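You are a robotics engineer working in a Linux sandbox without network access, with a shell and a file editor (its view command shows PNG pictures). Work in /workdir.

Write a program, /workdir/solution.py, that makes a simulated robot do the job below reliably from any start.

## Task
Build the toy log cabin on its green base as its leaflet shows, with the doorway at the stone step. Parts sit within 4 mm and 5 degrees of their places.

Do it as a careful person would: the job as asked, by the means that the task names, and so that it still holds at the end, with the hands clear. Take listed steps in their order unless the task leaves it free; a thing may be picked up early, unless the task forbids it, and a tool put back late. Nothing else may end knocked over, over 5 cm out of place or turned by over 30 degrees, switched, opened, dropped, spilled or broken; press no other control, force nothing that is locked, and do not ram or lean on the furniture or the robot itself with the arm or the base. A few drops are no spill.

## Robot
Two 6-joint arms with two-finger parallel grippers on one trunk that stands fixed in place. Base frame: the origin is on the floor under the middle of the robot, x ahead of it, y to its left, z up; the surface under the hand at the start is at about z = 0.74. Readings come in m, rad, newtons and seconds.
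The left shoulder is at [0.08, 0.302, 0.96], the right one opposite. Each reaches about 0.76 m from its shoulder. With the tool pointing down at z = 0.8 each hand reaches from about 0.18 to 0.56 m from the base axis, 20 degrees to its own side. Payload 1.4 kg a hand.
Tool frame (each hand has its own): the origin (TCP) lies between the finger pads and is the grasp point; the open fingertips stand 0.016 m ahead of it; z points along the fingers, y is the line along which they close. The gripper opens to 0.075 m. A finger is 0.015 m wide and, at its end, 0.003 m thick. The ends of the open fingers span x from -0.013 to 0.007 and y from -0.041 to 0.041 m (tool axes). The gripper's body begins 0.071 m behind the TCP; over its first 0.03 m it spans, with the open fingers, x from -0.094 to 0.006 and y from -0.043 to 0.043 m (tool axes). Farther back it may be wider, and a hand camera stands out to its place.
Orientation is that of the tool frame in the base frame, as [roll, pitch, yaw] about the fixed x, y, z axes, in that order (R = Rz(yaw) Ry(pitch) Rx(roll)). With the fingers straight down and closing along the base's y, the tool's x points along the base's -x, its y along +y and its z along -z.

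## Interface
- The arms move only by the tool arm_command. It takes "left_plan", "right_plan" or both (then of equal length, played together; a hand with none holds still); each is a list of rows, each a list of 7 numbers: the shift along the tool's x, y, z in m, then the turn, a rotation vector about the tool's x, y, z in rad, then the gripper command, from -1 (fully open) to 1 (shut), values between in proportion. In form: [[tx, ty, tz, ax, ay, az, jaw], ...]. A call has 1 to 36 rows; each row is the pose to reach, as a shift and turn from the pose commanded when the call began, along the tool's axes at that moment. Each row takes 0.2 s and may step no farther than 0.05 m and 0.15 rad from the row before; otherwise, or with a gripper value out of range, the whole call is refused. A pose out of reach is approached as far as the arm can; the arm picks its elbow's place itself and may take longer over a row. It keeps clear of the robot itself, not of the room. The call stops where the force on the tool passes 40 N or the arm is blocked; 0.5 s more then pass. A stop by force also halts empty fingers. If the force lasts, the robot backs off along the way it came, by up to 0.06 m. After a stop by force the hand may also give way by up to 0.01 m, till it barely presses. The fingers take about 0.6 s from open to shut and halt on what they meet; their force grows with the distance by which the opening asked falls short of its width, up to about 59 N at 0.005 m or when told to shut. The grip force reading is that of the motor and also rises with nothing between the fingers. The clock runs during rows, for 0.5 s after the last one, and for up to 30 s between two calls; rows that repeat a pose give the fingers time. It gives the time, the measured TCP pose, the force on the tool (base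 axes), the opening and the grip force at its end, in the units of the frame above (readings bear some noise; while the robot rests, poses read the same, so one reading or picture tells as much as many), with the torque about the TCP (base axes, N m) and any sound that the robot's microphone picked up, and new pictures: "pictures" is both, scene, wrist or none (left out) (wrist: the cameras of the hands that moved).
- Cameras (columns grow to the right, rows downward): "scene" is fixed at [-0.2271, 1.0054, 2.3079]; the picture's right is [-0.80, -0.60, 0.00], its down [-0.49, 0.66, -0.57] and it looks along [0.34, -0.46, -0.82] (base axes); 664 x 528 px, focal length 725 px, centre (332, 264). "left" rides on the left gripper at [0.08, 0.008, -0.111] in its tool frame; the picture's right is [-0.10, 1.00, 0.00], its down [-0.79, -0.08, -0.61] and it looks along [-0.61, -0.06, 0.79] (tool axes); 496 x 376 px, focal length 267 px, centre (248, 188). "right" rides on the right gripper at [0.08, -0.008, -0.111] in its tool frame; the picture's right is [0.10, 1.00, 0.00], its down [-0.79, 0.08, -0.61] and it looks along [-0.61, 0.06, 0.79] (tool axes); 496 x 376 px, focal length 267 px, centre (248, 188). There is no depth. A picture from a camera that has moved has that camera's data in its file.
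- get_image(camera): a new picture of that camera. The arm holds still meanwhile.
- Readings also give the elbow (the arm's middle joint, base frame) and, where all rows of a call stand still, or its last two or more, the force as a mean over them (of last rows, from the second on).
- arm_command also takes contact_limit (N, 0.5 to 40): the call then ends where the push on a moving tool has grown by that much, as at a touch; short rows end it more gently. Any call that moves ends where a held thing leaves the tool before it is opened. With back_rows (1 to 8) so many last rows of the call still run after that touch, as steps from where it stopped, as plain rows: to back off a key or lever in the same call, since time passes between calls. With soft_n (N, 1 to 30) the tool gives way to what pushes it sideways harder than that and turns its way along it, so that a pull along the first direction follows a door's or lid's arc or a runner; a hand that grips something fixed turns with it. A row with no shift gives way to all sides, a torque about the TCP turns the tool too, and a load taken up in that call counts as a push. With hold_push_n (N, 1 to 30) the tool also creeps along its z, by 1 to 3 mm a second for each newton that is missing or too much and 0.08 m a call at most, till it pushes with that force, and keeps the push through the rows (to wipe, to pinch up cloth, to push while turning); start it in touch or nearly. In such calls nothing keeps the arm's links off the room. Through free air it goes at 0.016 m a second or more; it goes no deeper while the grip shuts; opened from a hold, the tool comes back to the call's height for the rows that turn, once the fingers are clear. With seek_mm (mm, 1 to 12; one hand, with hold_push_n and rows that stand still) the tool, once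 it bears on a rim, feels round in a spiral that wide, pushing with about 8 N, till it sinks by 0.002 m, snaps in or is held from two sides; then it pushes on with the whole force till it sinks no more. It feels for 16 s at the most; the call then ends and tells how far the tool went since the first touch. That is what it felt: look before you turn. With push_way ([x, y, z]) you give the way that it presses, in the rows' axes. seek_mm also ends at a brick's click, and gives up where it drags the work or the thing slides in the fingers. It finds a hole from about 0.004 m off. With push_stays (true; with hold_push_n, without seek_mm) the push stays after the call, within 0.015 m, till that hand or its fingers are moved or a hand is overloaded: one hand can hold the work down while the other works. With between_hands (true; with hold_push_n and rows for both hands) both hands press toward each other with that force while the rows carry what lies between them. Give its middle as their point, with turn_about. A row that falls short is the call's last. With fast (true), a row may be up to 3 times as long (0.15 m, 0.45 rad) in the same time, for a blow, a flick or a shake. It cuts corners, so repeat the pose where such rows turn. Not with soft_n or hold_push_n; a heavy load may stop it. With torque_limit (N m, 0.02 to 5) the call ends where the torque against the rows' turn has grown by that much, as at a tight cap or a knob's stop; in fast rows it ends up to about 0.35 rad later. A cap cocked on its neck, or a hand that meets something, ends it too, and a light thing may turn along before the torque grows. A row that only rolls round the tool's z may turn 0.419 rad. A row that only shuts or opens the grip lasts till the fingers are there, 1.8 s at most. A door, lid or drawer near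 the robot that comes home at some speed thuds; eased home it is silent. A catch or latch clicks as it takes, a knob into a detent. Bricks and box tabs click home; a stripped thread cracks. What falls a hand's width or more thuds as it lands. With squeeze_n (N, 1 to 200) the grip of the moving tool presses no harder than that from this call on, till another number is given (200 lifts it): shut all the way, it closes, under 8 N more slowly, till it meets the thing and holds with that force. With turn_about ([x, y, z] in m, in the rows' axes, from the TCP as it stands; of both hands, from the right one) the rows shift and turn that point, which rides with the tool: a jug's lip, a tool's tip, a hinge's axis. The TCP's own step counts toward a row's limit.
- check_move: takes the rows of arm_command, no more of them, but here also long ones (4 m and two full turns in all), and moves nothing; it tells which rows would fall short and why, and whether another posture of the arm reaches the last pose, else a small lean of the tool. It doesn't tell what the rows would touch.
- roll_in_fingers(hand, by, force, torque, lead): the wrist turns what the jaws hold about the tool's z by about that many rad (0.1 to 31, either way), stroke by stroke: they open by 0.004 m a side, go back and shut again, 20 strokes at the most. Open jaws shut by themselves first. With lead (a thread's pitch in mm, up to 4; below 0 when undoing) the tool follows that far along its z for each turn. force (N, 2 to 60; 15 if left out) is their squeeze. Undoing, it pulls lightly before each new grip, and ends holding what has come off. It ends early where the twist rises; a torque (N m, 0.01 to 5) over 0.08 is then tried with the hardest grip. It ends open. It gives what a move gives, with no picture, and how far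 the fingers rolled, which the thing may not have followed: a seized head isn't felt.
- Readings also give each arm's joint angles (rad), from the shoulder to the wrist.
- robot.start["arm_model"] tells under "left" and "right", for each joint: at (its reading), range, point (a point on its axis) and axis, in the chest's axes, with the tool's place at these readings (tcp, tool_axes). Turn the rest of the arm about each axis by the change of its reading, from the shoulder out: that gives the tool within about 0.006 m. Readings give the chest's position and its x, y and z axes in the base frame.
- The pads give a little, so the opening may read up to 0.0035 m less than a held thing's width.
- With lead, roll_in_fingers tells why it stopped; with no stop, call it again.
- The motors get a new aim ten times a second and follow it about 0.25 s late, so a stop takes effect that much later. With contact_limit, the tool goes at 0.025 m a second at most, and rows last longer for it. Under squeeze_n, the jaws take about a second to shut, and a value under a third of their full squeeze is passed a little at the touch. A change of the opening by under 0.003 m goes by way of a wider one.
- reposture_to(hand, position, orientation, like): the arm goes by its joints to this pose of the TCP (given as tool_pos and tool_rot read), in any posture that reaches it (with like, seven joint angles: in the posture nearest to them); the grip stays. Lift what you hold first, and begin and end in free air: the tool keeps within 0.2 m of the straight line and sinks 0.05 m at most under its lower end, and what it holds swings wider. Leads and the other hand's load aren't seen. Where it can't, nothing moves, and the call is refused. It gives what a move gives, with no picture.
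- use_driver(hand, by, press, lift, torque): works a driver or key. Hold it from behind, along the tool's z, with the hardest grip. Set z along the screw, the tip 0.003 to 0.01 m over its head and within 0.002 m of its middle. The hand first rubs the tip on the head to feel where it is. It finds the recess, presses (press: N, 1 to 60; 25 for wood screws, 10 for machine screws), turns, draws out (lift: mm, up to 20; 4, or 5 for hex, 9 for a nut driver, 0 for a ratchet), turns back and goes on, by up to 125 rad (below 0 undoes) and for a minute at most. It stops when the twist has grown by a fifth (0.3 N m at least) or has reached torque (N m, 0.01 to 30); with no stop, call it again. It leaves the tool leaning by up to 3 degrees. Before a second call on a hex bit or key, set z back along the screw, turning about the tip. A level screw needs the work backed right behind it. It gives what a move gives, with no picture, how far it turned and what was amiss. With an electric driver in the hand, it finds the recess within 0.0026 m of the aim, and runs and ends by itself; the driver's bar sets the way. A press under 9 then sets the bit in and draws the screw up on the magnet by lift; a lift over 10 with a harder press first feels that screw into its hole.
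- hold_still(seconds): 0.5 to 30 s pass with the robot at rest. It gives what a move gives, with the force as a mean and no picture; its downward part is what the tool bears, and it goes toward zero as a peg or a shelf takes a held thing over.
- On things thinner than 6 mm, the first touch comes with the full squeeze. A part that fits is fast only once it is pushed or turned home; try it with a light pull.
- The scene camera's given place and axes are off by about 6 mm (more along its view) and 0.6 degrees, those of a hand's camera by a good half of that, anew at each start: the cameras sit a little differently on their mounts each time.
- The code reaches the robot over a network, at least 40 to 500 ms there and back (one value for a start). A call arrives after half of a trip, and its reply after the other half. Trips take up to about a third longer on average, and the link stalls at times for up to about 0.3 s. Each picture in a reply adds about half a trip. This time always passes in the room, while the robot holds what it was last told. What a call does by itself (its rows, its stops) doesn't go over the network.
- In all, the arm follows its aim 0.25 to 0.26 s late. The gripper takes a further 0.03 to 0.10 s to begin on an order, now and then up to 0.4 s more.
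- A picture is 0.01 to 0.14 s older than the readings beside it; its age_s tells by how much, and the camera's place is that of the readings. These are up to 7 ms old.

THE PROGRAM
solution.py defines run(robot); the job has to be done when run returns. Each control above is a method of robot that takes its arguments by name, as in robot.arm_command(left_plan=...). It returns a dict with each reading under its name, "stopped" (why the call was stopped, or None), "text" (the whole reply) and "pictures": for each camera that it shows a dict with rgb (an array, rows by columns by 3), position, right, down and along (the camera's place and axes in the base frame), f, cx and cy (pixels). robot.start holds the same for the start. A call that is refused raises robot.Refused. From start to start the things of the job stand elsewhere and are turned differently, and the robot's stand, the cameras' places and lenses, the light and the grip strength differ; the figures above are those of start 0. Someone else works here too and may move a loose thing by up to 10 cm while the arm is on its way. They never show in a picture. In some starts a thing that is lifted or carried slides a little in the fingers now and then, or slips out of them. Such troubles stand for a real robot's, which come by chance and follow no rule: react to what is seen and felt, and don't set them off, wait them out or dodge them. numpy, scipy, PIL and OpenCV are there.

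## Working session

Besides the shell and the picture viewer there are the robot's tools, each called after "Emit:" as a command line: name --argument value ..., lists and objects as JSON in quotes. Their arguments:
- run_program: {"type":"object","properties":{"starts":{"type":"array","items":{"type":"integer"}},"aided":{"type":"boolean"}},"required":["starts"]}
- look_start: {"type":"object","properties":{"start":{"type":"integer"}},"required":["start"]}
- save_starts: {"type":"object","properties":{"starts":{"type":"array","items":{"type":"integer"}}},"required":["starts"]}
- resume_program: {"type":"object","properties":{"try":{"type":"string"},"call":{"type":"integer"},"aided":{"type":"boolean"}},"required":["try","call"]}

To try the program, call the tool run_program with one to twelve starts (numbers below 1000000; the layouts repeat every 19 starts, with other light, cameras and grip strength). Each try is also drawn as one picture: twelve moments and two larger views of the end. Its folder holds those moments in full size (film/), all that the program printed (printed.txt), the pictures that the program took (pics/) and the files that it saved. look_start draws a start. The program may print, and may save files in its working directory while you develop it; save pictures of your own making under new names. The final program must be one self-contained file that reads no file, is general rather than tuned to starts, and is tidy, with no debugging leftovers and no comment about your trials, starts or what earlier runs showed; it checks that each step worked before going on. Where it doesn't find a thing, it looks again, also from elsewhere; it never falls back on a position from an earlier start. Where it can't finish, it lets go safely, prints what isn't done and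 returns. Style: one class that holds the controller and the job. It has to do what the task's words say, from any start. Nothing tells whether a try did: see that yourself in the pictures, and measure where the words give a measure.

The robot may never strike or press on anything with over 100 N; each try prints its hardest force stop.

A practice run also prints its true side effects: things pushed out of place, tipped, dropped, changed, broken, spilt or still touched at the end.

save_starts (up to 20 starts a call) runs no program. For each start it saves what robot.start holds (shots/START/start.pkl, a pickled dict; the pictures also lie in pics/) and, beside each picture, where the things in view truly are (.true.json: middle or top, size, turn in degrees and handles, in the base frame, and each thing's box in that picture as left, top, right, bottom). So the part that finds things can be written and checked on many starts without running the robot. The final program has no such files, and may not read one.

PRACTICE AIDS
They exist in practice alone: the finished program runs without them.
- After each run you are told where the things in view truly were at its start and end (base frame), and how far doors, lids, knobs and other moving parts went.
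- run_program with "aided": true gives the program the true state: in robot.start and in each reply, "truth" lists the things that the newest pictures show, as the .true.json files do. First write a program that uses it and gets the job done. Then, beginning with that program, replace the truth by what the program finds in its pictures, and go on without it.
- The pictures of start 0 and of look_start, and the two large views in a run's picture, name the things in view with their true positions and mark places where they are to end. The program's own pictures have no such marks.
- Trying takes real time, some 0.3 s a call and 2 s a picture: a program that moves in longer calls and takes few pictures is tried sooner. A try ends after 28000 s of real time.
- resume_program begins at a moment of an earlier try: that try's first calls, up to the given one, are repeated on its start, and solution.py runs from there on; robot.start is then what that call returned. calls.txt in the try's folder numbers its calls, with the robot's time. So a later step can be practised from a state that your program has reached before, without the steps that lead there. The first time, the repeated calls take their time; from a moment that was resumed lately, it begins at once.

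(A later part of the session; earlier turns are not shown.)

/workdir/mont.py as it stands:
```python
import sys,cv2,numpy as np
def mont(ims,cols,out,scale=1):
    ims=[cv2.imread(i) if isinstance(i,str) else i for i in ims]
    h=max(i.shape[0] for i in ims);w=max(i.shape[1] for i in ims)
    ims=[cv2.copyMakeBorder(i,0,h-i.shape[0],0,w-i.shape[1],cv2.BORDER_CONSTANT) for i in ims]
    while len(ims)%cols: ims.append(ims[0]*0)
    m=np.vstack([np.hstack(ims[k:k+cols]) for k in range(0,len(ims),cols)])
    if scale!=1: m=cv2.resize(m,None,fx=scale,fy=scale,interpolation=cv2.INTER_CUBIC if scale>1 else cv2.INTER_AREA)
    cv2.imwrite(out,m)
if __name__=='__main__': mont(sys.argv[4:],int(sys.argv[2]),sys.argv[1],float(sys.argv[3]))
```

```bash
cd /workdir; cat src/f_look.py src/g_move.py
```

```text
    def look(self, arm, focus=None):
        self.observe(arm, self.robot.get_image(camera=arm.name)['pictures'][arm.name], focus)

    def observe(self, arm, picture, focus=None):
        """Brings all that is known into line with a picture; the part in focus gets more care."""
        view = make_view(picture, arm.cast)
        hidden = self.hidden(view, arm)
        if self.base is None and not self.find_base(view, arm, hidden):
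            return
        self.cov[arm.slot, arm.slot][-6:, -6:] += np.diag(DRIFT / 5) ** 2
        areas = [(self.outline(view, arm, part) & ~hidden).sum() for part in self.things()]
        bodies = [arm.hand] + [part for part, area in zip(self.things(), areas) if area > 40]
        trust = np.array([arm.held is None] + [True] * (len(bodies) - 1), float)
        prior = self.mean
        landmarks = [(area, i) for i, (area, part) in enumerate(zip(areas, self.things()))
                     if part.parent is None and area > 300]
        if landmarks:
            self.take_hint(view, arm, self.things()[max(landmarks)[1]], hidden)
        quality, cov = self.match(view, arm, bodies, trust, (10, 6, 3, 2), prior)
        absent = np.array([0] + [self.absence(view, arm, body, hidden) for body in bodies[1:]])
        self.note('fit', [(b.kind, round(q, 2), round(a, 2)) for b, q, a in zip(bodies, quality, absent)])  # DEV
        gone = (absent > 0.2) | ((quality < 0.5) & [body.parent is None and body is not self.base for body in bodies])
        if gone.any():
            self.mean, trust = prior, trust * ~gone
            quality, cov = self.match(view, arm, bodies, trust, (10, 6, 3, 2), prior)
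        self.cov = cov
        for body, share, lack in zip(bodies, quality, absent):
            body.support = share * (lack < 0.2)
        if focus in bodies and focus.support < 0.7:
            self.refit(view, arm, bodies, trust, focus, hidden)
        for part in bodies[1:]:
            if part is not self.base and part.parent is None and self.absence(view, arm, part, hidden) > 0.2:
                self.forget(part)
        if arm.held is None:
            self.discover(view, arm, hidden)

    def forget(self, part):
        """Strikes a part off the list, and makes the table round its last place worth a look."""
        self.note('forget', part.kind)  # DEV
        self.parts.remove(part)
        self.interest += 0.1 + 2 * (norm(CELLS[:, :2] - self.place(part)[:2, 3], axis=1) < 0.15)
        for arm in self.arms:
            arm.views = None

    def things(self):
        return [self.base, *self.parts] if self.base else []

    def absence(self, view, arm, body, hidden):
        """The share of a body's outline in which the ground shows."""
        labels = view.labels[grown(self.outline(view, arm, body), -1) & ~hidden]
        return ((labels == TABLE) | ((labels == GREEN) & (body is not self.base))).sum() / (len(labels) + 30)

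    def shift_by_colour(self, view, arm, body, hidden, steps):
        """The place in the camera's frame, near the known one, where a body covers its colour best."""
        others = [self.outline(view, arm, part) for part in self.parts if part is not body]
        worth = colour_worth(view, body.solid.colour, np.any([hidden, *others], 0))
        return climb(view, worth, body.solid.bulk, self.relate(arm.camera, [body])[0][0], steps)[1]

    def take_hint(self, view, arm, body, hidden):
        """Where the camera's place is too unsure for edges, starts from a body's patch of colour."""
        (place,), effect = self.relate(arm.camera, [body])
        doubt = effect @ self.cov @ effect.T
        if np.sqrt(np.trace(doubt[:3, :3])) * view.focal / norm(place[:3, 3]) < 6:
            return
        steps = np.diag(spread(8, 8, 6, 2, 2, 3))[range(6) if body is self.base else [0, 1]]
        found = self.shift_by_colour(view, arm, body, hidden, steps)
        sigma = spread(2, 2, 2, 1.5, 1.5, 1) if body is self.base else spread(2, 2, 9, 9, 9, 9)
        miss, cov = twist_to(place, found), self.cov
        if miss @ inv(doubt + np.diag(sigma ** 2)) @ miss < 36:
            self.assume(arm.camera, body, found, sigma)
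        self.cov = cov

    def refit(self, view, arm, bodies, trust, part, hidden):
        """Fits a part afresh from several starts, and keeps the best fit if it is clearly better."""
        index = bodies.index(part)
        trust = np.where(np.arange(len(bodies)) == index, 1, trust)
        sigma = spread(5, 5, 0.2, 1, 0.2, 5) if part.parent is None else spread(4, 2, 4, 4, 6, 3)
        found = self.shift_by_colour(view, arm, part, hidden, np.diag(sigma)[[0, 1, 5]])
        now = self.local(part)
        starts = [now, inv(self.place(part.parent)) @ self.place(arm.camera) @ found]
        starts += [now @ pose((x * MM, 0, z * MM)) for x, z in ((-5, 0), (5, 0), (0, 5))[:2 + bool(part.parent)]]
        mean, cov = self.mean, self.cov
        best = (part.support + 0.1, mean, cov, part.anchor)
        for start in starts:
            self.mean, self.cov = mean.copy(), cov.copy()
            self.reset(part, part.parent, start, sigma)
            quality, fitted = self.match(view, arm, bodies, trust, (6, 3, 2), self.mean)
            self.note('refit', part.kind, round(quality[index], 2), twist_to(now, self.local(part)) / UNIT)  # DEV
            if quality[index] > best[0] and self.absence(view, arm, part, hidden) < 0.1:
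                best, part.support = (quality[index], self.mean, fitted, start), quality[index]
        _, self.mean, self.cov, part.anchor = best

    def find_base(self, view, arm, hidden):
        if ((view.labels == GREEN) & ~hidden).sum() < 8000:
            return False
        camera = self.place(arm.camera)
        misfit, place = recognise_base(view, camera, hidden)
        self.note('base', round(misfit, 2))  # DEV
        step = silhouette(view, shape(SHAPES['base'].pieces[1:2]), place)
        if misfit < 0.15 and (step & ~hidden & (view.labels > GREEN)).sum() > max(200, 0.6 * step.sum()):
            self.base = self.new_frame(None, level(camera @ place, TABLE_Z), spread(40, 40, 0.1, 0.05, 0.05, 10),
                                       kind='base', solid=SHAPES['base'], support=1)
        return self.base is not None

    def discover(self, view, arm, hidden):
        """Adds the loose parts that show whole and are not known well, and maps the free table."""
        sure = [part for part in self.things() if part is self.base or part.parent or part.support > 0.8]
        known = grown(np.any([self.outline(view, arm, part) for part in sure], 0), 3)
        cut = hidden.copy()
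        cut[[0, -1]] = cut[:, [0, -1]] = True
        camera, ground_shows = self.place(arm.camera), known | (view.labels == TABLE)
        odd = np.zeros_like(cut)
        for colours, kinds in (([WOOD, BROWN, RED], KINDS[:-1]), ([GREY], KINDS[-1:])):
            patches = grown(grown(np.isin(view.labels, colours) & ~known & ~hidden, -1), 1)
            blobs = cv2.connectedComponents(patches.astype(np.uint8))[1]
            for index in np.flatnonzero(np.bincount(blobs.ravel())[1:] > 120) + 1:
                blob = blobs == index
                ring = grown(blob, 5) & ~grown(blob, 2) & ~cut
                if not ring.any() or ground_shows[ring].mean() < 0.7:
                    continue
                corners = ground(view, camera, np.argwhere(blob)[::20, ::-1], TABLE_Z)
                if norm(corners - camera[:3, 3], axis=1).max() < 2.4 * (camera[2, 3] - TABLE_Z):
                    odd |= blob & (GREY not in colours and norm(np.ptp(corners, axis=0)) < 0.25)
                    if not (grown(blob, 3) & cut).any():
                        self.add_part(view, arm, *recognise(view, camera, blob, known, kinds))
        known = grown(np.any([self.outline(view, arm, part) for part in self.things()], 0), 4)
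        self.map_table(view, camera, cut, known, grown(odd & ~known, -3))

    def add_part(self, view, arm, score, kind, place):
        """Takes a guess for a part if its edges bear it out better than those of a part known there."""
        if score < 0.7:
            return
        mean, cov = self.mean, self.cov
        part = self.new_frame(None, place, spread(8, 8, 0.2, 1, 0.2, 8), kind=kind, solid=SHAPES[kind],
                              seat=None, failures=no_failures(kind))
        (_, part.support), self.cov = self.match(view, arm, [arm.hand, part], np.arange(2), (5, 3, 2), self.mean)
        rivals = [other for other in self.parts if other.parent is None and room_between(
            carry_balls(place, np.zeros((1, 4))), [other.solid], [self.place(other)]) < 0.003]
        self.note('new', kind, round(score, 2), round(part.support, 2), len(rivals))  # DEV
        if part.support < max([0.7] + [other.support + 0.05 for other in rivals]):
            self.mean, self.cov = mean, cov
        elif [other.kind for other in rivals] == [kind]:
            same = rivals[0]
            turns = part.solid.symmetries
            turn = turns[np.trace(inv(self.place(same)) @ self.place(part) @ turns, axis1=1, axis2=2).argmax()]
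            self.reset(same, part, turn, np.zeros(6))
            self.hand_over(same, None)
            same.support, self.mean, self.cov = part.support, self.mean[:-6], self.cov[:-6, :-6]
        else:
            self.parts = [other for other in self.parts if other not in rivals] + [part]

    def map_table(self, view, camera, cut, known, odd):
        """Notes where the table shows. Round odd patches, which no known part explains, interest grows."""
        points = carry(inv(camera), CELLS)
        x, y = np.clip(project(view, points), 0, view.size - 1).astype(int).T
        seen = ~cut[y, x] & (norm(points, axis=1) < 2.5 * (camera[2, 3] - TABLE_Z))
        self.table += np.where(view.labels[y, x] == TABLE, 1, -0.3 * ~known[y, x]) * seen
        round_odd = grown((seen & odd[y, x]).reshape(len(CELL_X), -1), 7).ravel()
        self.interest = np.where(round_odd, 3, self.interest * np.where(seen, 0.08, 1))

    # Moving. Paths are planned in true joint angles.

    def solve(self, arm, hands):
        """The true joint angles that bring the hand to these poses, and whether they do."""
        return inverse(arm.chain, inv(self.local(arm.parent)) @ hands @ inv(self.local(arm.hand)))

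    def hand_at(self, arm, angles):
        return self.local(arm.parent) @ forward(arm.chain, angles)[0] @ self.local(arm.hand)

    def reading_for(self, arm, angles, lag):
        return angles - self.errors(arm, angles - self.errors(arm, angles, lag)[0], lag)[0]

    def take_readings(self, arm, angles):
        turn, arm.angles = angles - arm.angles, angles
        arm.lag = np.clip(arm.lag + turn / PLAY, -1, 1)
        kept, drift = np.exp(-norm(turn) / 0.4), slice(arm.slot.stop - 6, arm.slot.stop)
        self.mean[drift] *= kept
        self.cov[drift] *= kept
        self.cov[:, drift] *= kept
        self.cov[drift, drift] += np.diag(DRIFT ** 2) * (1 - kept ** 2)

    def send(self, arm, commands, opening=None, **options):
        """Plays joint commands as rows; a new opening comes with the last. Gives the last reply."""
        for first in range(0, len(commands), 36):
            tools = forward(arm.chain, np.array([arm.command, *commands[first:first + 36]]))[0]
            rows = np.c_[twist_to(tools[0], tools[1:]), np.full(len(tools) - 1, 1 - 2 * arm.opening / OPEN)]
            last = first + 36 >= len(commands)
            if last and opening is not None:
                arm.opening, rows[-1, 6] = opening, 1 - 2 * opening / OPEN
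            reply = self.robot.arm_command(**{arm.name + '_plan': rows.tolist()}, **(options if last else {}))
            arm.command = commands[first:first + 36][-1]
            if reply['stopped']:
                break
        return reply

    def read(self, reply):
        for arm in self.arms:
            arm.width = reply[arm.name + '_width']
            self.take_readings(arm, joint_readings(arm.chain, reply, arm.name))

    def drive(self, arm, path, step=STRIDE, look=True, focus=None, free=True):
        """Moves through joint angles, making up for friction and backlash, and then looks.

        Joints that are to stay get a command in the middle of their dead band, where they don't creep.
        """
        commands, corners = [arm.command], []
        here, lag, way = self.true_angles(arm), arm.lag, np.zeros(6)
        for there in path:
            way = np.where(abs(there - here) > 1e-4, np.sign(there - here), way)
            lag = np.where(way, way, lag)
            lead = way * (dead_band(arm.chain, there) + np.where(way > 0, *arm.push)) - SAG
            if step < STRIDE:
                commands += joint_steps(arm.chain, commands[-1], self.reading_for(arm, here, lag) + lead, STRIDE)
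            corners.append(self.reading_for(arm, there, lag))
            commands += joint_steps(arm.chain, commands[-1], corners[-1] + lead, step)
            here = there
        rest = max(2 - len(commands), min(1 + look, len(commands) // 4))
        reply = self.send(arm, commands[1:] + commands[-1:] * rest, **({'pictures': 'wrist'} if look else {}))
        for corner in corners[:-1] if not reply['stopped'] else ():
            self.take_readings(arm, corner)
        self.read(reply)
        miss = (arm.angles - corners[-1]) * abs(way)
        self.note('drive', len(commands) - 1 + rest, way.astype(int), miss * 1000, reply['stopped'] or '')  # DEV
        if reply['stopped']:
            arm.command, arm.trim = arm.angles, 1
        elif step == STRIDE:
            arm.command = arm.command + miss * np.where(abs(miss) > 0.025, 0.8, arm.trim)
            arm.push, arm.trim = arm.push / 2, 0.25
        elif free:
            arm.push = np.clip(arm.push - 0.5 * miss * way * np.array([way > 0, way < 0]), -0.005, 0.01)
        if arm.held and arm.width < arm.held.width / 2:
            raise Slipped
        if look:
            picture = reply['pictures'].get(arm.name)
            self.observe(arm, picture, focus) if picture else self.look(arm, focus)
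        return not reply['stopped']

    def relax(self, arm, **options):
        self.drive(arm, [self.true_angles(arm)], CREEP, **options)

    def set_fingers(self, arm, opening):
        slack = joint_steps(arm.chain, arm.command, arm.angles - SAG, STRIDE) or [arm.command]
        self.read(self.send(arm, slack + slack[-1:], opening, squeeze_n=SQUEEZE))

    def joint_twists(self, arm, frame):
        """A frame's twist for each joint's turn, as columns."""
        return adjoint(inv(self.place(frame)) @ self.place(arm)) @ forward(arm.chain, self.true_angles(arm))[1]

    def nudge(self, arm, frame, goal, gauge):
        """Brings a frame nearer to a goal, by those joints that do more good than their jitter harms."""
        angles = self.true_angles(arm)
        in_tool = inv(self.place(arm)) @ self.place(frame)
        shoulder = self.local(arm.parent)
        choices = []
        for used in np.array(list(product((0, 1), repeat=6)))[1:]:
            there = angles
            for _ in range(2):
                tool, twists, _ = forward(arm.chain, there)
                miss = gauge @ twist_to(shoulder @ tool @ in_tool, goal)
                effects = gauge @ adjoint(inv(in_tool)) @ twists * used
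                turn = np.linalg.solve(effects.T @ effects + 100 * np.eye(6), effects.T @ miss)
                there = there + turn
            choices.append((((miss - effects @ turn) ** 2).sum() + ((effects * JITTER) ** 2).sum(), there))
        return self.drive(arm, [min(choices, key=lambda choice: choice[0])[1]], CREEP, look=False)

    def misfit(self, frame, goal, gauge):
        """How far a frame is from a goal. A gauge turns a twist into shares of what is allowed."""
        self.note('miss', twist_to(self.place(frame), goal) / UNIT, (gauge @ twist_to(self.place(frame), goal)))  # DEV
        return abs(gauge @ twist_to(self.place(frame), goal)).max()

    def settle(self, arm, frame, goal, gauge, tries):
        """Nudges a frame to a goal by the arm's readings alone."""
        for done in range(tries):
            if self.misfit(frame, goal, gauge) < 1 + done / 15 or not self.nudge(arm, frame, goal, gauge):
                break

    def steer(self, arm, frame, goal, gauge, focus):
        """Settles and looks till a frame is seen at its goal, which is asked for anew after each look."""
        for done in range(4):
            if self.misfit(frame, goal(), gauge) < 1.2 + done / 8:
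                return True
            if done == 3 or norm(twist_to(self.place(frame), goal())[:3]) > 0.08:
                return False
            self.settle(arm, frame, goal(), gauge, 6)
            self.relax(arm, focus=focus)

    def hand_cloud(self, arm, opening):
        """The balls that stand for a hand and what it holds."""
        held = [carry_balls(self.local(arm.held), part_balls(arm.held.solid))] if arm.held else []
        return np.vstack([hand_balls(round(opening, 3)), *held])

    def room(self, arm, angles, opening, skip=None):
        """How much room an arm has at each of these postures; the fingers may come closest."""
        hands, wrist = self.hand_at(arm, angles), forward(arm.chain, angles)[2][..., 3:5, :]
        wrist = np.concatenate([carry(self.local(arm.parent), wrist), np.full((len(angles), 2, 1), 0.05)], -1)
        balls = np.concatenate([carry_balls(hands, self.hand_cloud(arm, opening)), wrist], 1)
        others = [part for part in self.things() if part is not skip and part is not arm.held]
        gaps = room_between(balls, [part.solid for part in others], map(self.place, others))
        gaps = np.minimum(gaps, room_between(balls, *zip(*self.fixtures)) - 0.004)
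        y, z, radius = np.moveaxis(balls[..., 1:], -1, 0)
        gaps = np.minimum(gaps, np.minimum(y - self.sides[0], self.sides[1] - y) - radius)
        gaps = np.minimum(gaps, np.minimum(y * arm.side + 0.27, z - TABLE_Z + 0.02 * (radius == 0)) - radius)
        return (gaps - 0.006 * (radius > 0)).min(1)

    def travel(self, arm, hand, **options):
        """Takes the hand to a pose by the lowest path that keeps well over all that stands on the table."""
        for other in self.arms:
            if other is not arm and not other.parked:
                self.park(other)
        arm.parked = False
        start, goal = self.true_angles(arm), self.solve(arm, hand)[0]
        ends = self.hand_at(arm, np.array([start, goal]))
        hang = carry(ends, self.hand_cloud(arm, arm.opening)[:, :3])[..., 2].min(1) - ends[:, 2, 3]
        near = norm(ends[0, :2, 3] - ends[1, :2, 3]) < 0.03 and norm(twist_to(*ends)[3:]) < 0.3
        floor = ends[:, 2, 3].max() if near else TABLE_Z + 0.064 - hang.min()
        routes = []
        for pull, height in product((0, 0.06, 0.14), floor + np.arange(0, 0.17, 0.02)):
            tops = ends.copy()
            tops[:, 2, 3] = np.maximum(ends[:, 2, 3], height)
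            vias = self.hand_at(arm, np.linspace(*self.solve(arm, tops)[0], 4))
            vias[:, 2, 3] = np.linspace(*tops[:, 2, 3], 4)
            vias[:, 0, 3] -= np.clip(vias[:, 0, 3] - 0.42, 0, pull)
            path = np.vstack([self.solve(arm, np.concatenate([tops[:1], vias, tops[1:]]))[0], goal])
            samples = np.linspace(path[:-2], path[1:-1], 7).reshape(-1, 6)
            room = self.room(arm, samples, max(arm.opening, arm.width)).min()
            routes.append((room, path))
            if room >= (0.008 if near else 0.016):
                break
        room, path = max(routes, key=lambda route: route[0])
        self.note('travel', len(routes), round(room * 1000))  # DEV
        for i in reversed(range(len(path) - 1)):
            path[i] = np.where(abs(path[i] - path[i + 1]) < 0.01, path[i + 1], path[i])
        return self.drive(arm, path, **options)

    def park(self, arm):
        arm.parked = True
        self.travel(arm, hand_pose((0.26, arm.side * 0.36, 0.96), 10 * arm.side), look=False)
        arm.parked = True
```

```bash
cd /workdir; cat src/h_survey.py src/i_plan.py src/j_work.py src/z_run.py src/dev.py src/extra.py
```

```text
    # Finding the parts.

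    def best_view(self, interest):
        """The arm and hand pose whose picture would show most of the cells of interest."""
        cells = np.arange(len(CELLS)).reshape(len(CELL_X), -1)[::4, ::4].ravel()
        x, y, yaw, lean = np.array(list(product((0.25, 0.33, 0.41, 0.49), np.arange(-0.06, 0.5, 0.08),
                                                range(-90, 91, 30), (-10, 5, 20, 35)))).T
        views = []
        for arm in self.arms:
            hands = hand_pose(np.c_[x, y * arm.side, 0.955 + lean * MM], yaw * arm.side, lean)
            if arm.views is None:
                angles, reached = self.solve(arm, hands)
                arm.views = 1.0 * (reached & (self.room(arm, angles, OPEN) > 0.02))
            usable = np.flatnonzero(arm.views)
            hands = hands[usable]
            points = carry(inv(hands @ self.local(arm.camera)), CELLS[cells])
            right, down = np.moveaxis(points[..., :2] / np.maximum(points[..., 2:], 0.01), -1, 0)
            worth = np.clip((0.85 - abs(right)) * 5, 0, 1) * np.clip((0.27 - abs(down + 0.39)) * 8, 0, 1)
            scores = worth * np.clip((0.55 - norm(points, axis=-1)) * 6, 0, 1) @ interest[cells]
            scores *= (0.8 if arm.parked else 1) * (1 - 0.3 * norm(hands[:, :3, 3] - self.place(arm.hand)[:3, 3], axis=1))
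            scores *= arm.views[usable]
            views.append((scores.max(), arm, hands[scores.argmax()], usable[scores.argmax()]))
        score, arm, hand, best = max(views, key=lambda view: view[0])
        arm.views[(np.hypot(x - x[best], y - y[best]) < 0.09) & (yaw == yaw[best])] *= 0.5
        return score, arm, hand

    def look_at(self, arm, point, yaw, lean, distance):
        """Looks at a point from a given side, if there is room for that."""
        hand = hand_pose((0, 0, 0), yaw * arm.side, lean)
        hand[:3, 3] = point - carry(hand @ self.local(arm.camera), np.array([[0, -0.3, 0.95]]) * distance)[0]
        hand[2, 3] = max(hand[2, 3], point[2] + 0.1)
        angles = self.solve(arm, hand)[0]
        if self.room(arm, angles[None], OPEN)[0] > 0.015:
            self.travel(arm, self.hand_at(arm, angles))

    def search(self, enough=np.inf):
        """Looks where there is most to see, till all parts are known and no view is worth enough."""
        for _ in range(30):
            kinds = [part.kind for part in self.parts]
            missing = any(kinds.count(kind) < sum(seat.kind == kind for seat in SEATS) for kind in KINDS)
            if not missing and enough == np.inf:
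                return
            score, arm, hand = self.best_view(self.interest)
            self.note('survey', round(score), len(kinds))  # DEV
            if score < (1 if missing else enough):
                return
            arm.opening = OPEN
            self.travel(arm, hand)

    def survey(self):
        """Looks round till the base, the leaflet and all parts are known."""
        for arm in self.arms:
            self.fit_fingers(arm, self.robot.start['pictures'][arm.name])
        spots = [(0.41, 0.02), (0.5, -0.05), (0.32, 0.05), (0.42, -0.12), (0.45, 0.15)]
        for arm, yaw, spot in product(self.arms, (-10, -70), spots):
            if self.base is None:
                self.look_at(arm, np.array([*spot, TABLE_Z]), yaw, 10, 0.35)
        if self.base is None:
            raise GiveUp('the base was not found')
        for arm in sorted(self.arms, key=lambda arm: arm.parked):
            for side in ((-80, 5, 0.28), (15, 15, 0.28)):
                self.look_at(arm, self.place(self.base)[:3, 3] + 0.02 * UP, *side)
        self.search(40)
        self.map_room()

    def map_room(self):
        """Takes the leaflet's place and the table's sides from the map."""
        score, place = leaflet_place(self.table)
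        if score > 0.4:
            self.fixtures[1] = (SHAPES['leaflet'], place)
        free = (self.table > 0).reshape(len(CELL_X), -1).sum(0) > 20
        self.sides = CELL_Y[free][[0, -1]]
        self.note('room', round(score, 2), place[:2, 3], round(np.arctan2(place[1, 0], place[0, 0]) / DEG), self.sides)  # DEV

    # Planning.

    def rate(self, arm, part, places, among=True):
        """The cost of each grip on a part at each of these places, in each of its turns."""
        grips = grips_for(part.kind)
        tools, openings = np.array([grip.tool for grip in grips]), np.array([grip.opening for grip in grips])
        backs = pose([grip.back * (grip.rise + 0.01) for grip in grips])
        places = (places[:, None] @ part.solid.symmetries)[:, :, None]
        costs = np.zeros((*places.shape[:2], len(grips))) + np.where(among, 0, np.inf)
        for hands in (places @ tools, places @ backs @ tools):
            for opening in np.unique(openings):
                chosen = np.isfinite(costs) & (openings == opening)
                angles, reached = self.solve(arm, hands[chosen])
                room = np.zeros(len(angles))
                room[reached] = self.room(arm, angles[reached], opening, part)
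                strain = (np.maximum(0.9 - angles[:, 2], 0) / 0.4) ** 2 + (np.maximum(0.006 - room, 0) / 0.003) ** 2
                costs[chosen] += np.where(room > MM, strain, np.inf)
        return costs

    def best_move(self, arm, part, here, there, place):
        """The cheapest way to take a part to a place, given the costs of the grips at both ends."""
        grips = grips_for(part.kind)
        costs = here[:, None] + there + [grip.cost for grip in grips]
        first, second, index = np.unravel_index(costs.argmin(), costs.shape)
        turn, grip = part.solid.symmetries[first], Record(**vars(grips[index]))
        grip.tool, grip.back = turn @ grip.tool, turn[:3, :3] @ grip.back
        return Record(cost=costs.min(), arm=arm, part=part, grip=grip, place=place, key=(first, index),
                      turn=part.solid.symmetries[second] @ inv(turn))

    def free_spots(self, part):
        """Places on the table, in reach of an arm, where a part has room all round."""
        x, y, yaw = np.array(list(product(np.arange(0.27, 0.6, 0.04), np.arange(-0.4, 0.45, 0.04), range(0, 180, 30)))).T
        spots = pose(np.c_[x, y, 0 * x + TABLE_Z - part.solid.low[2]]) @ turned('z', yaw)
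        balls = carry_balls(spots, part_balls(part.solid))
        others = [other for other in self.things() if other is not part]
        room = room_between(balls, [other.solid for other in others], map(self.place, others))
        room = np.minimum(room, room_between(balls, *zip(*self.fixtures))).min(1)
        cells = ((balls[..., :2] - CELLS[0, :2]) / CELL).round().astype(int)
        free = grown(self.table.reshape(len(CELL_X), -1) >= 0, -4)[cells[..., 0], cells[..., 1]].all(1)
        chosen = np.flatnonzero(free & (room > 0.012) & (np.hypot(x - 0.06, abs(y) - 0.3) < 0.52))
        return spots[np.random.default_rng(0).permutation(chosen)[:120]]

    def plan(self, seat, parts):
        """The best move toward filling a seat: straight there, or first to a spot for a new grip."""
        goal = (self.place(self.base) @ seat.place)[None]
        there = {arm: self.rate(arm, parts[0], goal)[0] for arm in self.arms}
        here = {(arm, part): self.rate(arm, part, self.place(part)[None])[0] + part.failures[arm.name]
                for arm, part in product(self.arms, parts)}
        moves = [self.best_move(arm, part, costs, there[arm], None) for (arm, part), costs in here.items()]
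        if min(move.cost for move in moves) > 7:
            costs = np.array([grip.cost for grip in grips_for(seat.kind)])

            def cheapest(rates):
                rates = rates.min(0) + costs
                return np.isfinite(rates) & (rates <= np.sort(rates)[7])

            part = min(parts, key=lambda part: min((here[arm, part] + costs).min() for arm in self.arms))
            spots = self.free_spots(part)
            onward = [(self.rate(arm, part, spots, cheapest(there[arm])) + there[arm].min(0) + costs).min((1, 2))
                      for arm in self.arms]
            for arm in self.arms:
                rates = self.rate(arm, part, spots, cheapest(here[arm, part]))
                for spot, rate, rest in zip(spots, rates, np.min(onward, 0)):
                    moves.append(self.best_move(arm, part, here[arm, part], rate, spot))
                    moves[-1].cost += 3 + min(rest, 30 + 50 * norm((spot - goal[0])[:2, 3]))
        move = min(moves, key=lambda move: move.cost)
        self.note('plan', seat.kind, move.arm.name, round(move.cost, 1), self.place(move.part)[:2, 3], move.grip.label, 'direct' if move.place is None else move.place[:2, 3])  # DEV
        return move if np.isfinite(move.cost) else None

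    def seat_place(self, seat):
        """A seat's pose on the base, shifted with the parts that it rests on."""
        points, shifts = carry(seat.place, seat.bearings), np.zeros(seat.bearings.shape)
        for below in self.parts:
            if below.seat and SEATS.index(below.seat) < SEATS.index(seat):
                inside = np.max([depth_in(hull, carry(inv(below.due), points)) for hull in below.solid.hulls], 0) > -MM
                shifts[inside] = (carry(self.local(below) @ inv(below.due), points) - points)[inside]
        shifts -= np.clip(shifts, -seat.slack, seat.slack)
        span = points[-1] - points[0]
        yaw = np.cross(span, shifts[-1] - shifts[0])[2] / (span @ span + 1e-9)
        return pose(points.mean(0) + shifts.mean(0), yaw * UP) @ pose(-points.mean(0)) @ seat.place

    # Handling the parts.

    def pick(self, arm, part, grip):
        """Grips a part and lifts it. Gives up if the part is not as it was seen before."""
        def above(height):
            return lambda: self.place(part) @ pose(grip.back * height) @ grip.tool

        def in_place():
            return (part in self.parts and part.support > 0.5
                    and self.room(arm, self.solve(arm, above(0)())[0][None], grip.opening, part)[0] > -MM)

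        arm.opening, part.support = grip.opening, 0
        self.travel(arm, above(grip.rise + 0.015)(), focus=part)
        rough = np.diag(1 / spread(7, (grip.opening - grip.width) / MM / 4, 7, 3, 3, 3))
        if not (in_place() and self.steer(arm, arm.hand, above(grip.rise + 0.013), rough, part) and in_place()):
            return False
        fine = np.diag(1 / spread(2.5, 2, 1.5, 2, 2.5, 2))
        self.settle(arm, arm.hand, above(0)(), fine, 4)
        if self.misfit(arm.hand, above(0)(), fine) > 2:
            return False
        self.hand_over(part, arm.hand)
        arm.held, part.seat, part.grip = part, None, grip
        self.set_fingers(arm, 0)
        part.width = arm.width
        self.note('gripped', round(arm.width / MM, 1), 'of', grip.width / MM)  # DEV
        if not -0.005 < arm.width - grip.width < 0.003:
            self.let_go(arm, None)
            return False
        across = abs(grip.tool[:2, 1]).argmax()
        squared = np.array([across == 0, across == 1, False, across == 1 and not grip.rounded, across == 0, True])
        self.loosen(part, np.where(squared, spread(5, 5, 5, 5, 5, 5), spread(0.6, 0.6, 0.4, 1, 0.7, 1)))
        self.assume(arm.hand, part, inv(grip.tool), np.where(squared, spread(0.3, 0.3, 0.3, 0.5, 0.5, 0.5), 9))
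        self.back_off(arm, self.place(part)[:3, 2], 0.035, part)
        return arm.held is part

    def back_off(self, arm, way, distance, focus=None):
        hands = pose(np.outer((0.3, 1), way * distance)) @ self.place(arm.hand)
        self.drive(arm, self.solve(arm, hands)[0], 2 * CREEP, focus=focus)

    def let_go(self, arm, parent):
        part, arm.held = arm.held, None
        self.hand_over(part, parent)
        self.set_fingers(arm, min(part.grip.opening, part.grip.width + 0.012))

    def press(self, arm, part, height):
        """Lowers a held part by the shoulder alone, a little firmer each time, till it is this low."""
        for firmness in (0.001, 0.003, 0.005):
            place = self.place(part)
            if place[2, 3] > height:
                rise = place[2, :3] @ self.joint_twists(arm, part)[:3, 1]
                turn = SHOULDER * (height - firmness - place[2, 3]) / rise
                self.drive(arm, [self.true_angles(arm) + turn], CREEP, look=False, free=False)
        return self.place(part)[2, 3] < height + MM

    def lower(self, arm, part, goal, stages, tolerance):
        """Lines a held part up so that the shoulder's arc leads it past each rim, and lowers it."""
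        upright = adjoint(inv(level(goal(), goal()[2, 3])) @ goal())
        for hover, rim, depth in stages:
            arc = self.joint_twists(arm, part)[:, 1]
            arc /= (upright @ arc)[2]
            shear = np.eye(6) - np.outer(upright @ arc - np.eye(6)[2], np.eye(6)[2])
            self.steer(arm, part, lambda: moved(pose(rim * UP) @ goal(), arc * (hover - rim)),
                       shear @ upright / tolerance[:, None], part)
            passed = self.press(arm, part, goal()[2, 3] + depth)
            self.loosen(self.base, spread(0.3, 0.3, 0, 0, 0, 0.1))
            self.loosen(part, spread(0.2, 0.2, 0.2, 0.5, 0.5, 0.2))
            self.relax(arm, focus=part)
            self.note('lower', passed, twist_to(goal(), self.place(part)) / UNIT)  # DEV
            if self.place(part)[2, 3] > goal()[2, 3] + depth + MM:
                break
            tolerance = tolerance * [1, 2, 1, 1, 1, 2]

    def put(self, arm, part, move, seat):
        """Sets a held part into its seat, or down on a spot of the table, and lets go."""
        def goal():
            return moved((self.place(self.base) @ self.seat_place(seat) if seat else move.place) @ move.turn, aside)

        stages, bearings = (seat.stages, seat.bearings) if seat else (np.array([(8, 0, 0.8)]) * MM, np.zeros((1, 3)))
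        tolerance, aside = FINE[part.kind] * (1 if seat else [4, 4, 2, 1, 1, 4]), np.zeros(6)
        self.loosen(part, spread(0.3, 0.3, 0.3, 0.4, 0.4, 0.3))
        self.travel(arm, pose((stages[0, 0] + 0.01) * UP) @ goal() @ inv(self.local(part)), focus=part)
        for attempt in range(6):
            self.lower(arm, part, goal, stages, tolerance)
            if (carry(self.place(part), bearings) - carry(goal(), bearings))[:, 2].max() < 0.0026:
                break
            self.back_off(arm, UP, stages[0, 0] + 0.002 + goal()[2, 3] - self.place(part)[2, 3], part)
            aside = self.random.uniform(-1, 1, 6) * tolerance * [1, 1, 0, 0, 0, 1] * min(attempt / 2, 1.5)
        aside = np.zeros(6)
        way = goal()[:3, :3] @ part.grip.back
        if seat:
            self.let_go(arm, self.base)
            part.seat, part.due = seat, seat.place @ move.turn
            self.reset(part, self.base, self.seat_place(seat) @ move.turn, spread(1.2, 1.2, 2, 2, 1.5, 1.5))
        else:
            self.let_go(arm, None)
            self.reset(part, None, level(self.place(part), move.place[2, 3]), spread(2, 2, 0.2, 1, 0.2, 2))
        self.back_off(arm, way, part.grip.rise + 0.012, part)

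    def is_seated(self, part):
        """Whether a part lies in its seat. If so, the filter is told that it lies flat there."""
        seat = part.seat
        rest = self.seat_place(seat) @ inv(seat.place) @ part.due
        heights = (carry(inv(rest) @ self.local(part), seat.bearings) - seat.bearings)[:, 2]
        miss = twist_to(part.due, self.local(part))
        self.note('seated', part.kind, miss / UNIT, heights / MM, round(part.support, 2))  # DEV
        if heights.max() > 0.0027 or norm(miss[:3]) > 0.0037 or norm(miss[3:]) > 4.5 * DEG:
            return False
        self.assume(self.base, part, rest, spread(5, 5, 0.3, 0.7, 0.3 if len(heights) > 1 else 1, 5))
        return True

    def fill(self, seat):
        """Puts a part into a seat."""
        for _ in range(8):
            self.checkpoint(seat)  # DEV
            self.search()
            parts = [part for part in self.parts if part.kind == seat.kind and part.parent is None]
            parts = [part for part in self.parts if part.seat is seat] or parts
            if not parts:
                raise GiveUp(f'no {seat.kind} was found')
            move = self.plan(seat, parts)
            if move is None:
                raise GiveUp(f'no {seat.kind} is in reach')
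            arm, part = move.arm, move.part
            try:
                if not self.pick(arm, part, move.grip):
                    part.failures[arm.name][move.key] += 2
                    continue
                part.failures = no_failures(part.kind)
                self.put(arm, part, move, seat if move.place is None else None)
            except Slipped:
                self.note('SLIPPED')  # DEV
                self.let_go(arm, None)
                self.forget(part)
                self.back_off(arm, UP, 0.04)
            if part.seat and self.is_seated(part):
                return
        raise GiveUp(f'a {seat.kind} could not be seated')

    def run(self):
        try:
            if self.base is None:  # DEV
                pass  # DEV
            else:  # DEV
                self.survey = lambda: None  # DEV
            self.survey()
            for seat in SEATS[:self.limit]:
                if not any(part.seat is seat and self.is_seated(part) for part in self.parts):
                    self.fill(seat)
        except GiveUp as reason:
            print('Not finished:', reason)
        for arm in self.arms:
            self.park(arm)


def run(robot):
    CabinBuilder(robot).run()


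# ---- development hooks ----
import io, os, pickle, time, traceback, types
UNIT = spread(1, 1, 1, 1, 1, 1)
np.set_printoptions(precision=1, suppress=True, linewidth=200)


def draw(rgb, s, k=2):
    im = cv2.resize(rgb[..., ::-1].astype(np.uint8), None, fx=k, fy=k, interpolation=cv2.INTER_CUBIC)
    for p, f, c in zip(s.pixels, s.found, s.edges.coloured):
        cv2.circle(im, tuple(((p * k - .5) * 8).astype(int).tolist()), 6, ((0, 255, 0) if c else (255, 255, 0)) if f else ((0, 0, 255) if c else (255, 0, 255)), -1, cv2.LINE_AA, 3)
    return im


class Saver(pickle.Pickler):
    def persistent_id(self, o):
        if o is Record: return ('R',)
        if isinstance(o, Record):
            for k, v in SHAPES.items():
                if o is v: return ('S', k)
            for i, v in enumerate(SEATS):
                if o is v: return ('T', i)
            if o is ROBOT_BODY: return ('B',)
            if o is UNSEEN: return ('U',)


class Loader(pickle.Unpickler):
    def persistent_load(self, p):
        return {'R': lambda: Record, 'S': lambda: SHAPES[p[1]], 'T': lambda: SEATS[p[1]], 'B': lambda: ROBOT_BODY, 'U': lambda: UNSEEN}[p[0]]()


class Spy:
    def __init__(s, robot): s.r, s.start, s.Refused, s.calls, s.last, s.log = robot, robot.start, robot.Refused, 0, robot.start, []
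    def __getattr__(s, name):
        def call(**kw):
            r = getattr(s.r, name)(**kw); s.calls += 1
            if name != 'check_move': s.last = r
            s.log.append((s.calls, name, kw, {k: v for k, v in r.items() if k not in ('pictures',)}))
            return r
        return call


class Dev(CabinBuilder):
    n = 0; lines = None; saving = True; quiet = True
    def note(self, *a):
        def f(x):
            if isinstance(x, list) and x and isinstance(x[0], tuple): return ' '.join('%s:%s%s' % (y[0][:3], y[1], '/%s' % y[2] if y[2] > .03 else '') for y in x)
            if isinstance(x, np.ndarray) and x.shape == (2,): return str(x.round(3).tolist())
            return str(x)
        line = 'c%d p%d ' % (getattr(self.robot, 'calls', 0), self.n) + ' '.join(map(f, a))
        if self.lines is not None: self.lines.append(line)
        if not self.quiet: print(line)
    def state(self):
        return {k: (v.astype(np.float32) if k in ('table', 'interest') else v) for k, v in vars(self).items() if k not in ('robot', 'shown', 'first', 'last_view', 'lines', 'quiet', 'saving', 'survey')}
    def dump(self, name, *more):
        with open(name, 'wb') as f: Saver(f).dump((self.state(), *more))
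    limit = 18
    def checkpoint(self, seat):
        if self.saving: self.dump('st/seat%02d_c%d.pkl' % (SEATS.index(seat), self.robot.calls))
    def match(self, *a):
        r = super().match(*a)
        if getattr(self, 'first', None) is None: self.first = self.shown
        return r
    def observe(self, arm, picture, focus=None):
        self.n += 1; self.first = None
        if self.saving:
            p = dict(picture); p['rgb'] = cv2.imencode('.png', p['rgb'])[1]
            self.dump('st/%03d.pkl' % self.n, arm, p, focus)
        before = self.place(arm.hand); t = time.process_time()
        super().observe(arm, picture, focus)
        self.note('seen', arm.name, '%.1fs' % (time.process_time() - t), twist_to(before, self.place(arm.hand)) / UNIT, *(['held', twist_to(arm.held.anchor, self.local(arm.held)) / UNIT] if arm.held else []))
        if self.saving and self.first is not None: cv2.imwrite('st/%03d.jpg' % self.n, draw(picture['rgb'], self.first)[:560])


def restore(path, robot=None):
    with open(path, 'rb') as f: state, *more = Loader(f).load()
    b = Dev.__new__(Dev); vars(b).update(state); b.robot = robot
    return b, *more


def run(robot):
    os.makedirs('st', exist_ok=True)
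    spy = Spy(robot)
    if RESUME:
        b = restore(RESUME, spy)[0]; spy.calls = int(RESUME.split('_c')[-1][:-4])
    else: b = Dev(spy)
    b.lines = []; t = time.time()
    try: b.run()
    except Exception: print(traceback.format_exc()[-1500:])
    finally:
        open('log.txt', 'w').write('\n'.join(b.lines) + '\n'); b.dump('end.pkl'); pickle.dump(spy.log, open('calls.pkl', 'wb'))
        print('pictures', b.n, 'calls', spy.calls, 'clock', spy.last['clock'], 'real', round(time.time() - t), 'parts', len(b.parts))
Dev.limit = 18
```

```bash
cd /workdir; cat load.py pl0.py tm.py; ls runs; ls runs/012_start5 | head; cat runs/012_start5/calls.txt | head -20
```

```text
import glob,pickle,time,sys
_src=''.join(open(f).read() for f in sorted(glob.glob('/workdir/src/[a-z]_*.py'))+['/workdir/src/dev.py'])
open('/tmp/prog.py','w').write(_src)
exec(compile(_src,'/tmp/prog.py','exec'))
from mont import mont
Dev.saving=False; Dev.quiet=False
PAL=np.array([(200,120,60),(0,200,0),(0,200,255),(0,70,150),(0,0,255),(128,128,128)],np.uint8)
def rundir(n): return '/workdir/runs/'+n if '_' in str(n) else glob.glob('/workdir/runs/%03d_*'%int(n))[0]
def picture(run,n):
    b,arm,p,focus=restore(rundir(run)+'/st/%03d.pkl'%n); p['rgb']=cv2.imdecode(p['rgb'],1); b.n-=1; return b,arm,p,focus
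def crop(run,n,box,k,gamma=0.6):
    b,arm,p,f=picture(run,n); x0,y0,x1,y1=box
    im=(255*(p['rgb'][y0:y1,x0:x1,::-1]/255.)**gamma).astype(np.uint8)
    return cv2.resize(im,None,fx=k,fy=k,interpolation=cv2.INTER_CUBIC)
from load import *
import multiprocessing as mp
LAY=pickle.load(open('layouts.pkl','rb'))
SIDES={0:(-.47,.66),2:(-.6,.6),3:(-.62,.58),4:(-.62,.55),5:(-.55,.62),7:(-.56,.6),8:(-.62,.57),9:(-.47,.62),10:(-.46,.62),11:(-.52,.62),12:(-.55,.6),13:(-.57,.62),14:(-.53,.62),15:(-.62,.5),16:(-.62,.58),17:(-.56,.58),18:(-.62,.5)}
def world(i):
    b=Dev(Record(start=pickle.load(open('shots/%d/start.pkl'%i,'rb')))); b.quiet=True; b.lines=[]
    for k,T in LAY[i]:
        if k=='leaflet': b.fixtures[1]=(SHAPES[k],T)
        elif k=='base': b.base=b.new_frame(None,T,spread(1,1,1,1,1,1),kind=k,solid=SHAPES[k],support=1)
        else: b.parts.append(b.new_frame(None,T,spread(1,1,1,1,1,1),kind=k,solid=SHAPES[k],seat=None,failures=no_failures(k),support=1))
    b.sides=np.array(SIDES.get(i,(-.62,.6)))
    front=min(carry(T,SHAPES[k].corners)[:,0].min() for k,T in LAY[i])-.02
    b.table[:]=np.where((CELLS[:,0]>front)&(CELLS[:,1]>b.sides[0])&(CELLS[:,1]<b.sides[1]),1,-1)
    return b
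def test(i):
    b=world(i); out=[]; t=time.process_time()
    for n,seat in enumerate(SEATS):
        for _ in range(3):
            parts=[p for p in b.parts if p.kind==seat.kind and p.parent is None]
            m=b.plan(seat,parts)
            if m is None or m.cost>4 or m.place is not None: out.append('   %d %s'%(n,b.lines[-1][11:]))
            if m is None: m=Record(part=parts[0],place=None,turn=np.eye(4))
            if m.place is None: break
            b.reset(m.part,None,m.place@m.turn,spread(1,1,1,1,1,1))
        m.part.seat,m.part.due=seat,seat.place@m.turn; b.reset(m.part,b.base,m.part.due,spread(1,1,1,1,1,1))
    return '\n'.join(['layout %d %.0fs'%(i,time.process_time()-t)]+out)
if __name__=='__main__':
    with mp.Pool(2) as p:
        for r in p.imap(test,[int(a) for a in sys.argv[1:]] or range(19)): print(r,flush=True)
import pickle,sys,re,numpy as np
R='/workdir/runs/'+sys.argv[1]
c=pickle.load(open(R+'/calls.pkl','rb')); log=open(R+'/log.txt').read().split('\n')
seen=[float(re.search(r' ([\d.]+)s ',l).group(1)) for l in log if ' seen ' in l]
rows=[len(kw.get('left_plan',kw.get('right_plan',[]))) for n,f,kw,r in c]
clock=np.array([0]+[r['clock'] for n,f,kw,r in c]); gap=np.diff(clock)-np.array(rows)*.2-.5
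print('clock',clock[-1],'rows',sum(rows)*.2,'calls',len(c)*.5,'observe',sum(seen),'refit pics',sum(s>2.5 for s in seen),sum(s for s in seen if s>2.5),'gap total',gap.sum(),'median gap',np.median(gap))
plans={int(l.split()[0][1:]) for l in log if ' plan ' in l}
print('gap after plan',[round(gap[k],1) for k in sorted(plans) if k<len(gap)])
print('big',[(k+1,round(g,1)) for k,g in enumerate(gap) if g>4 and k not in plans])
002_start6
003_start10
004_start10
005_start9
006_start9
007_start13
008_start5
009_start5
010_start5
011_start5
012_start3
012_start5
calls.pkl
calls.txt
end.pkl
film
film.png
log.txt
pics
printed.txt
solution.py
st
1 3.0 s arm_command
2 7.4 s arm_command
3 11.0 s arm_command
4 16.4 s arm_command
5 21.4 s arm_command
6 25.9 s arm_command
7 31.9 s arm_command
8 37.0 s arm_command
9 42.8 s arm_command
10 47.1 s arm_command
11 53.6 s arm_command
12 55.5 s arm_command
13 60.1 s arm_command
14 63.6 s arm_command
15 67.7 s arm_command
16 71.5 s arm_command
17 77.6 s arm_command
18 85.4 s arm_command
19 88.2 s arm_command
20 97.5 s arm_command
```

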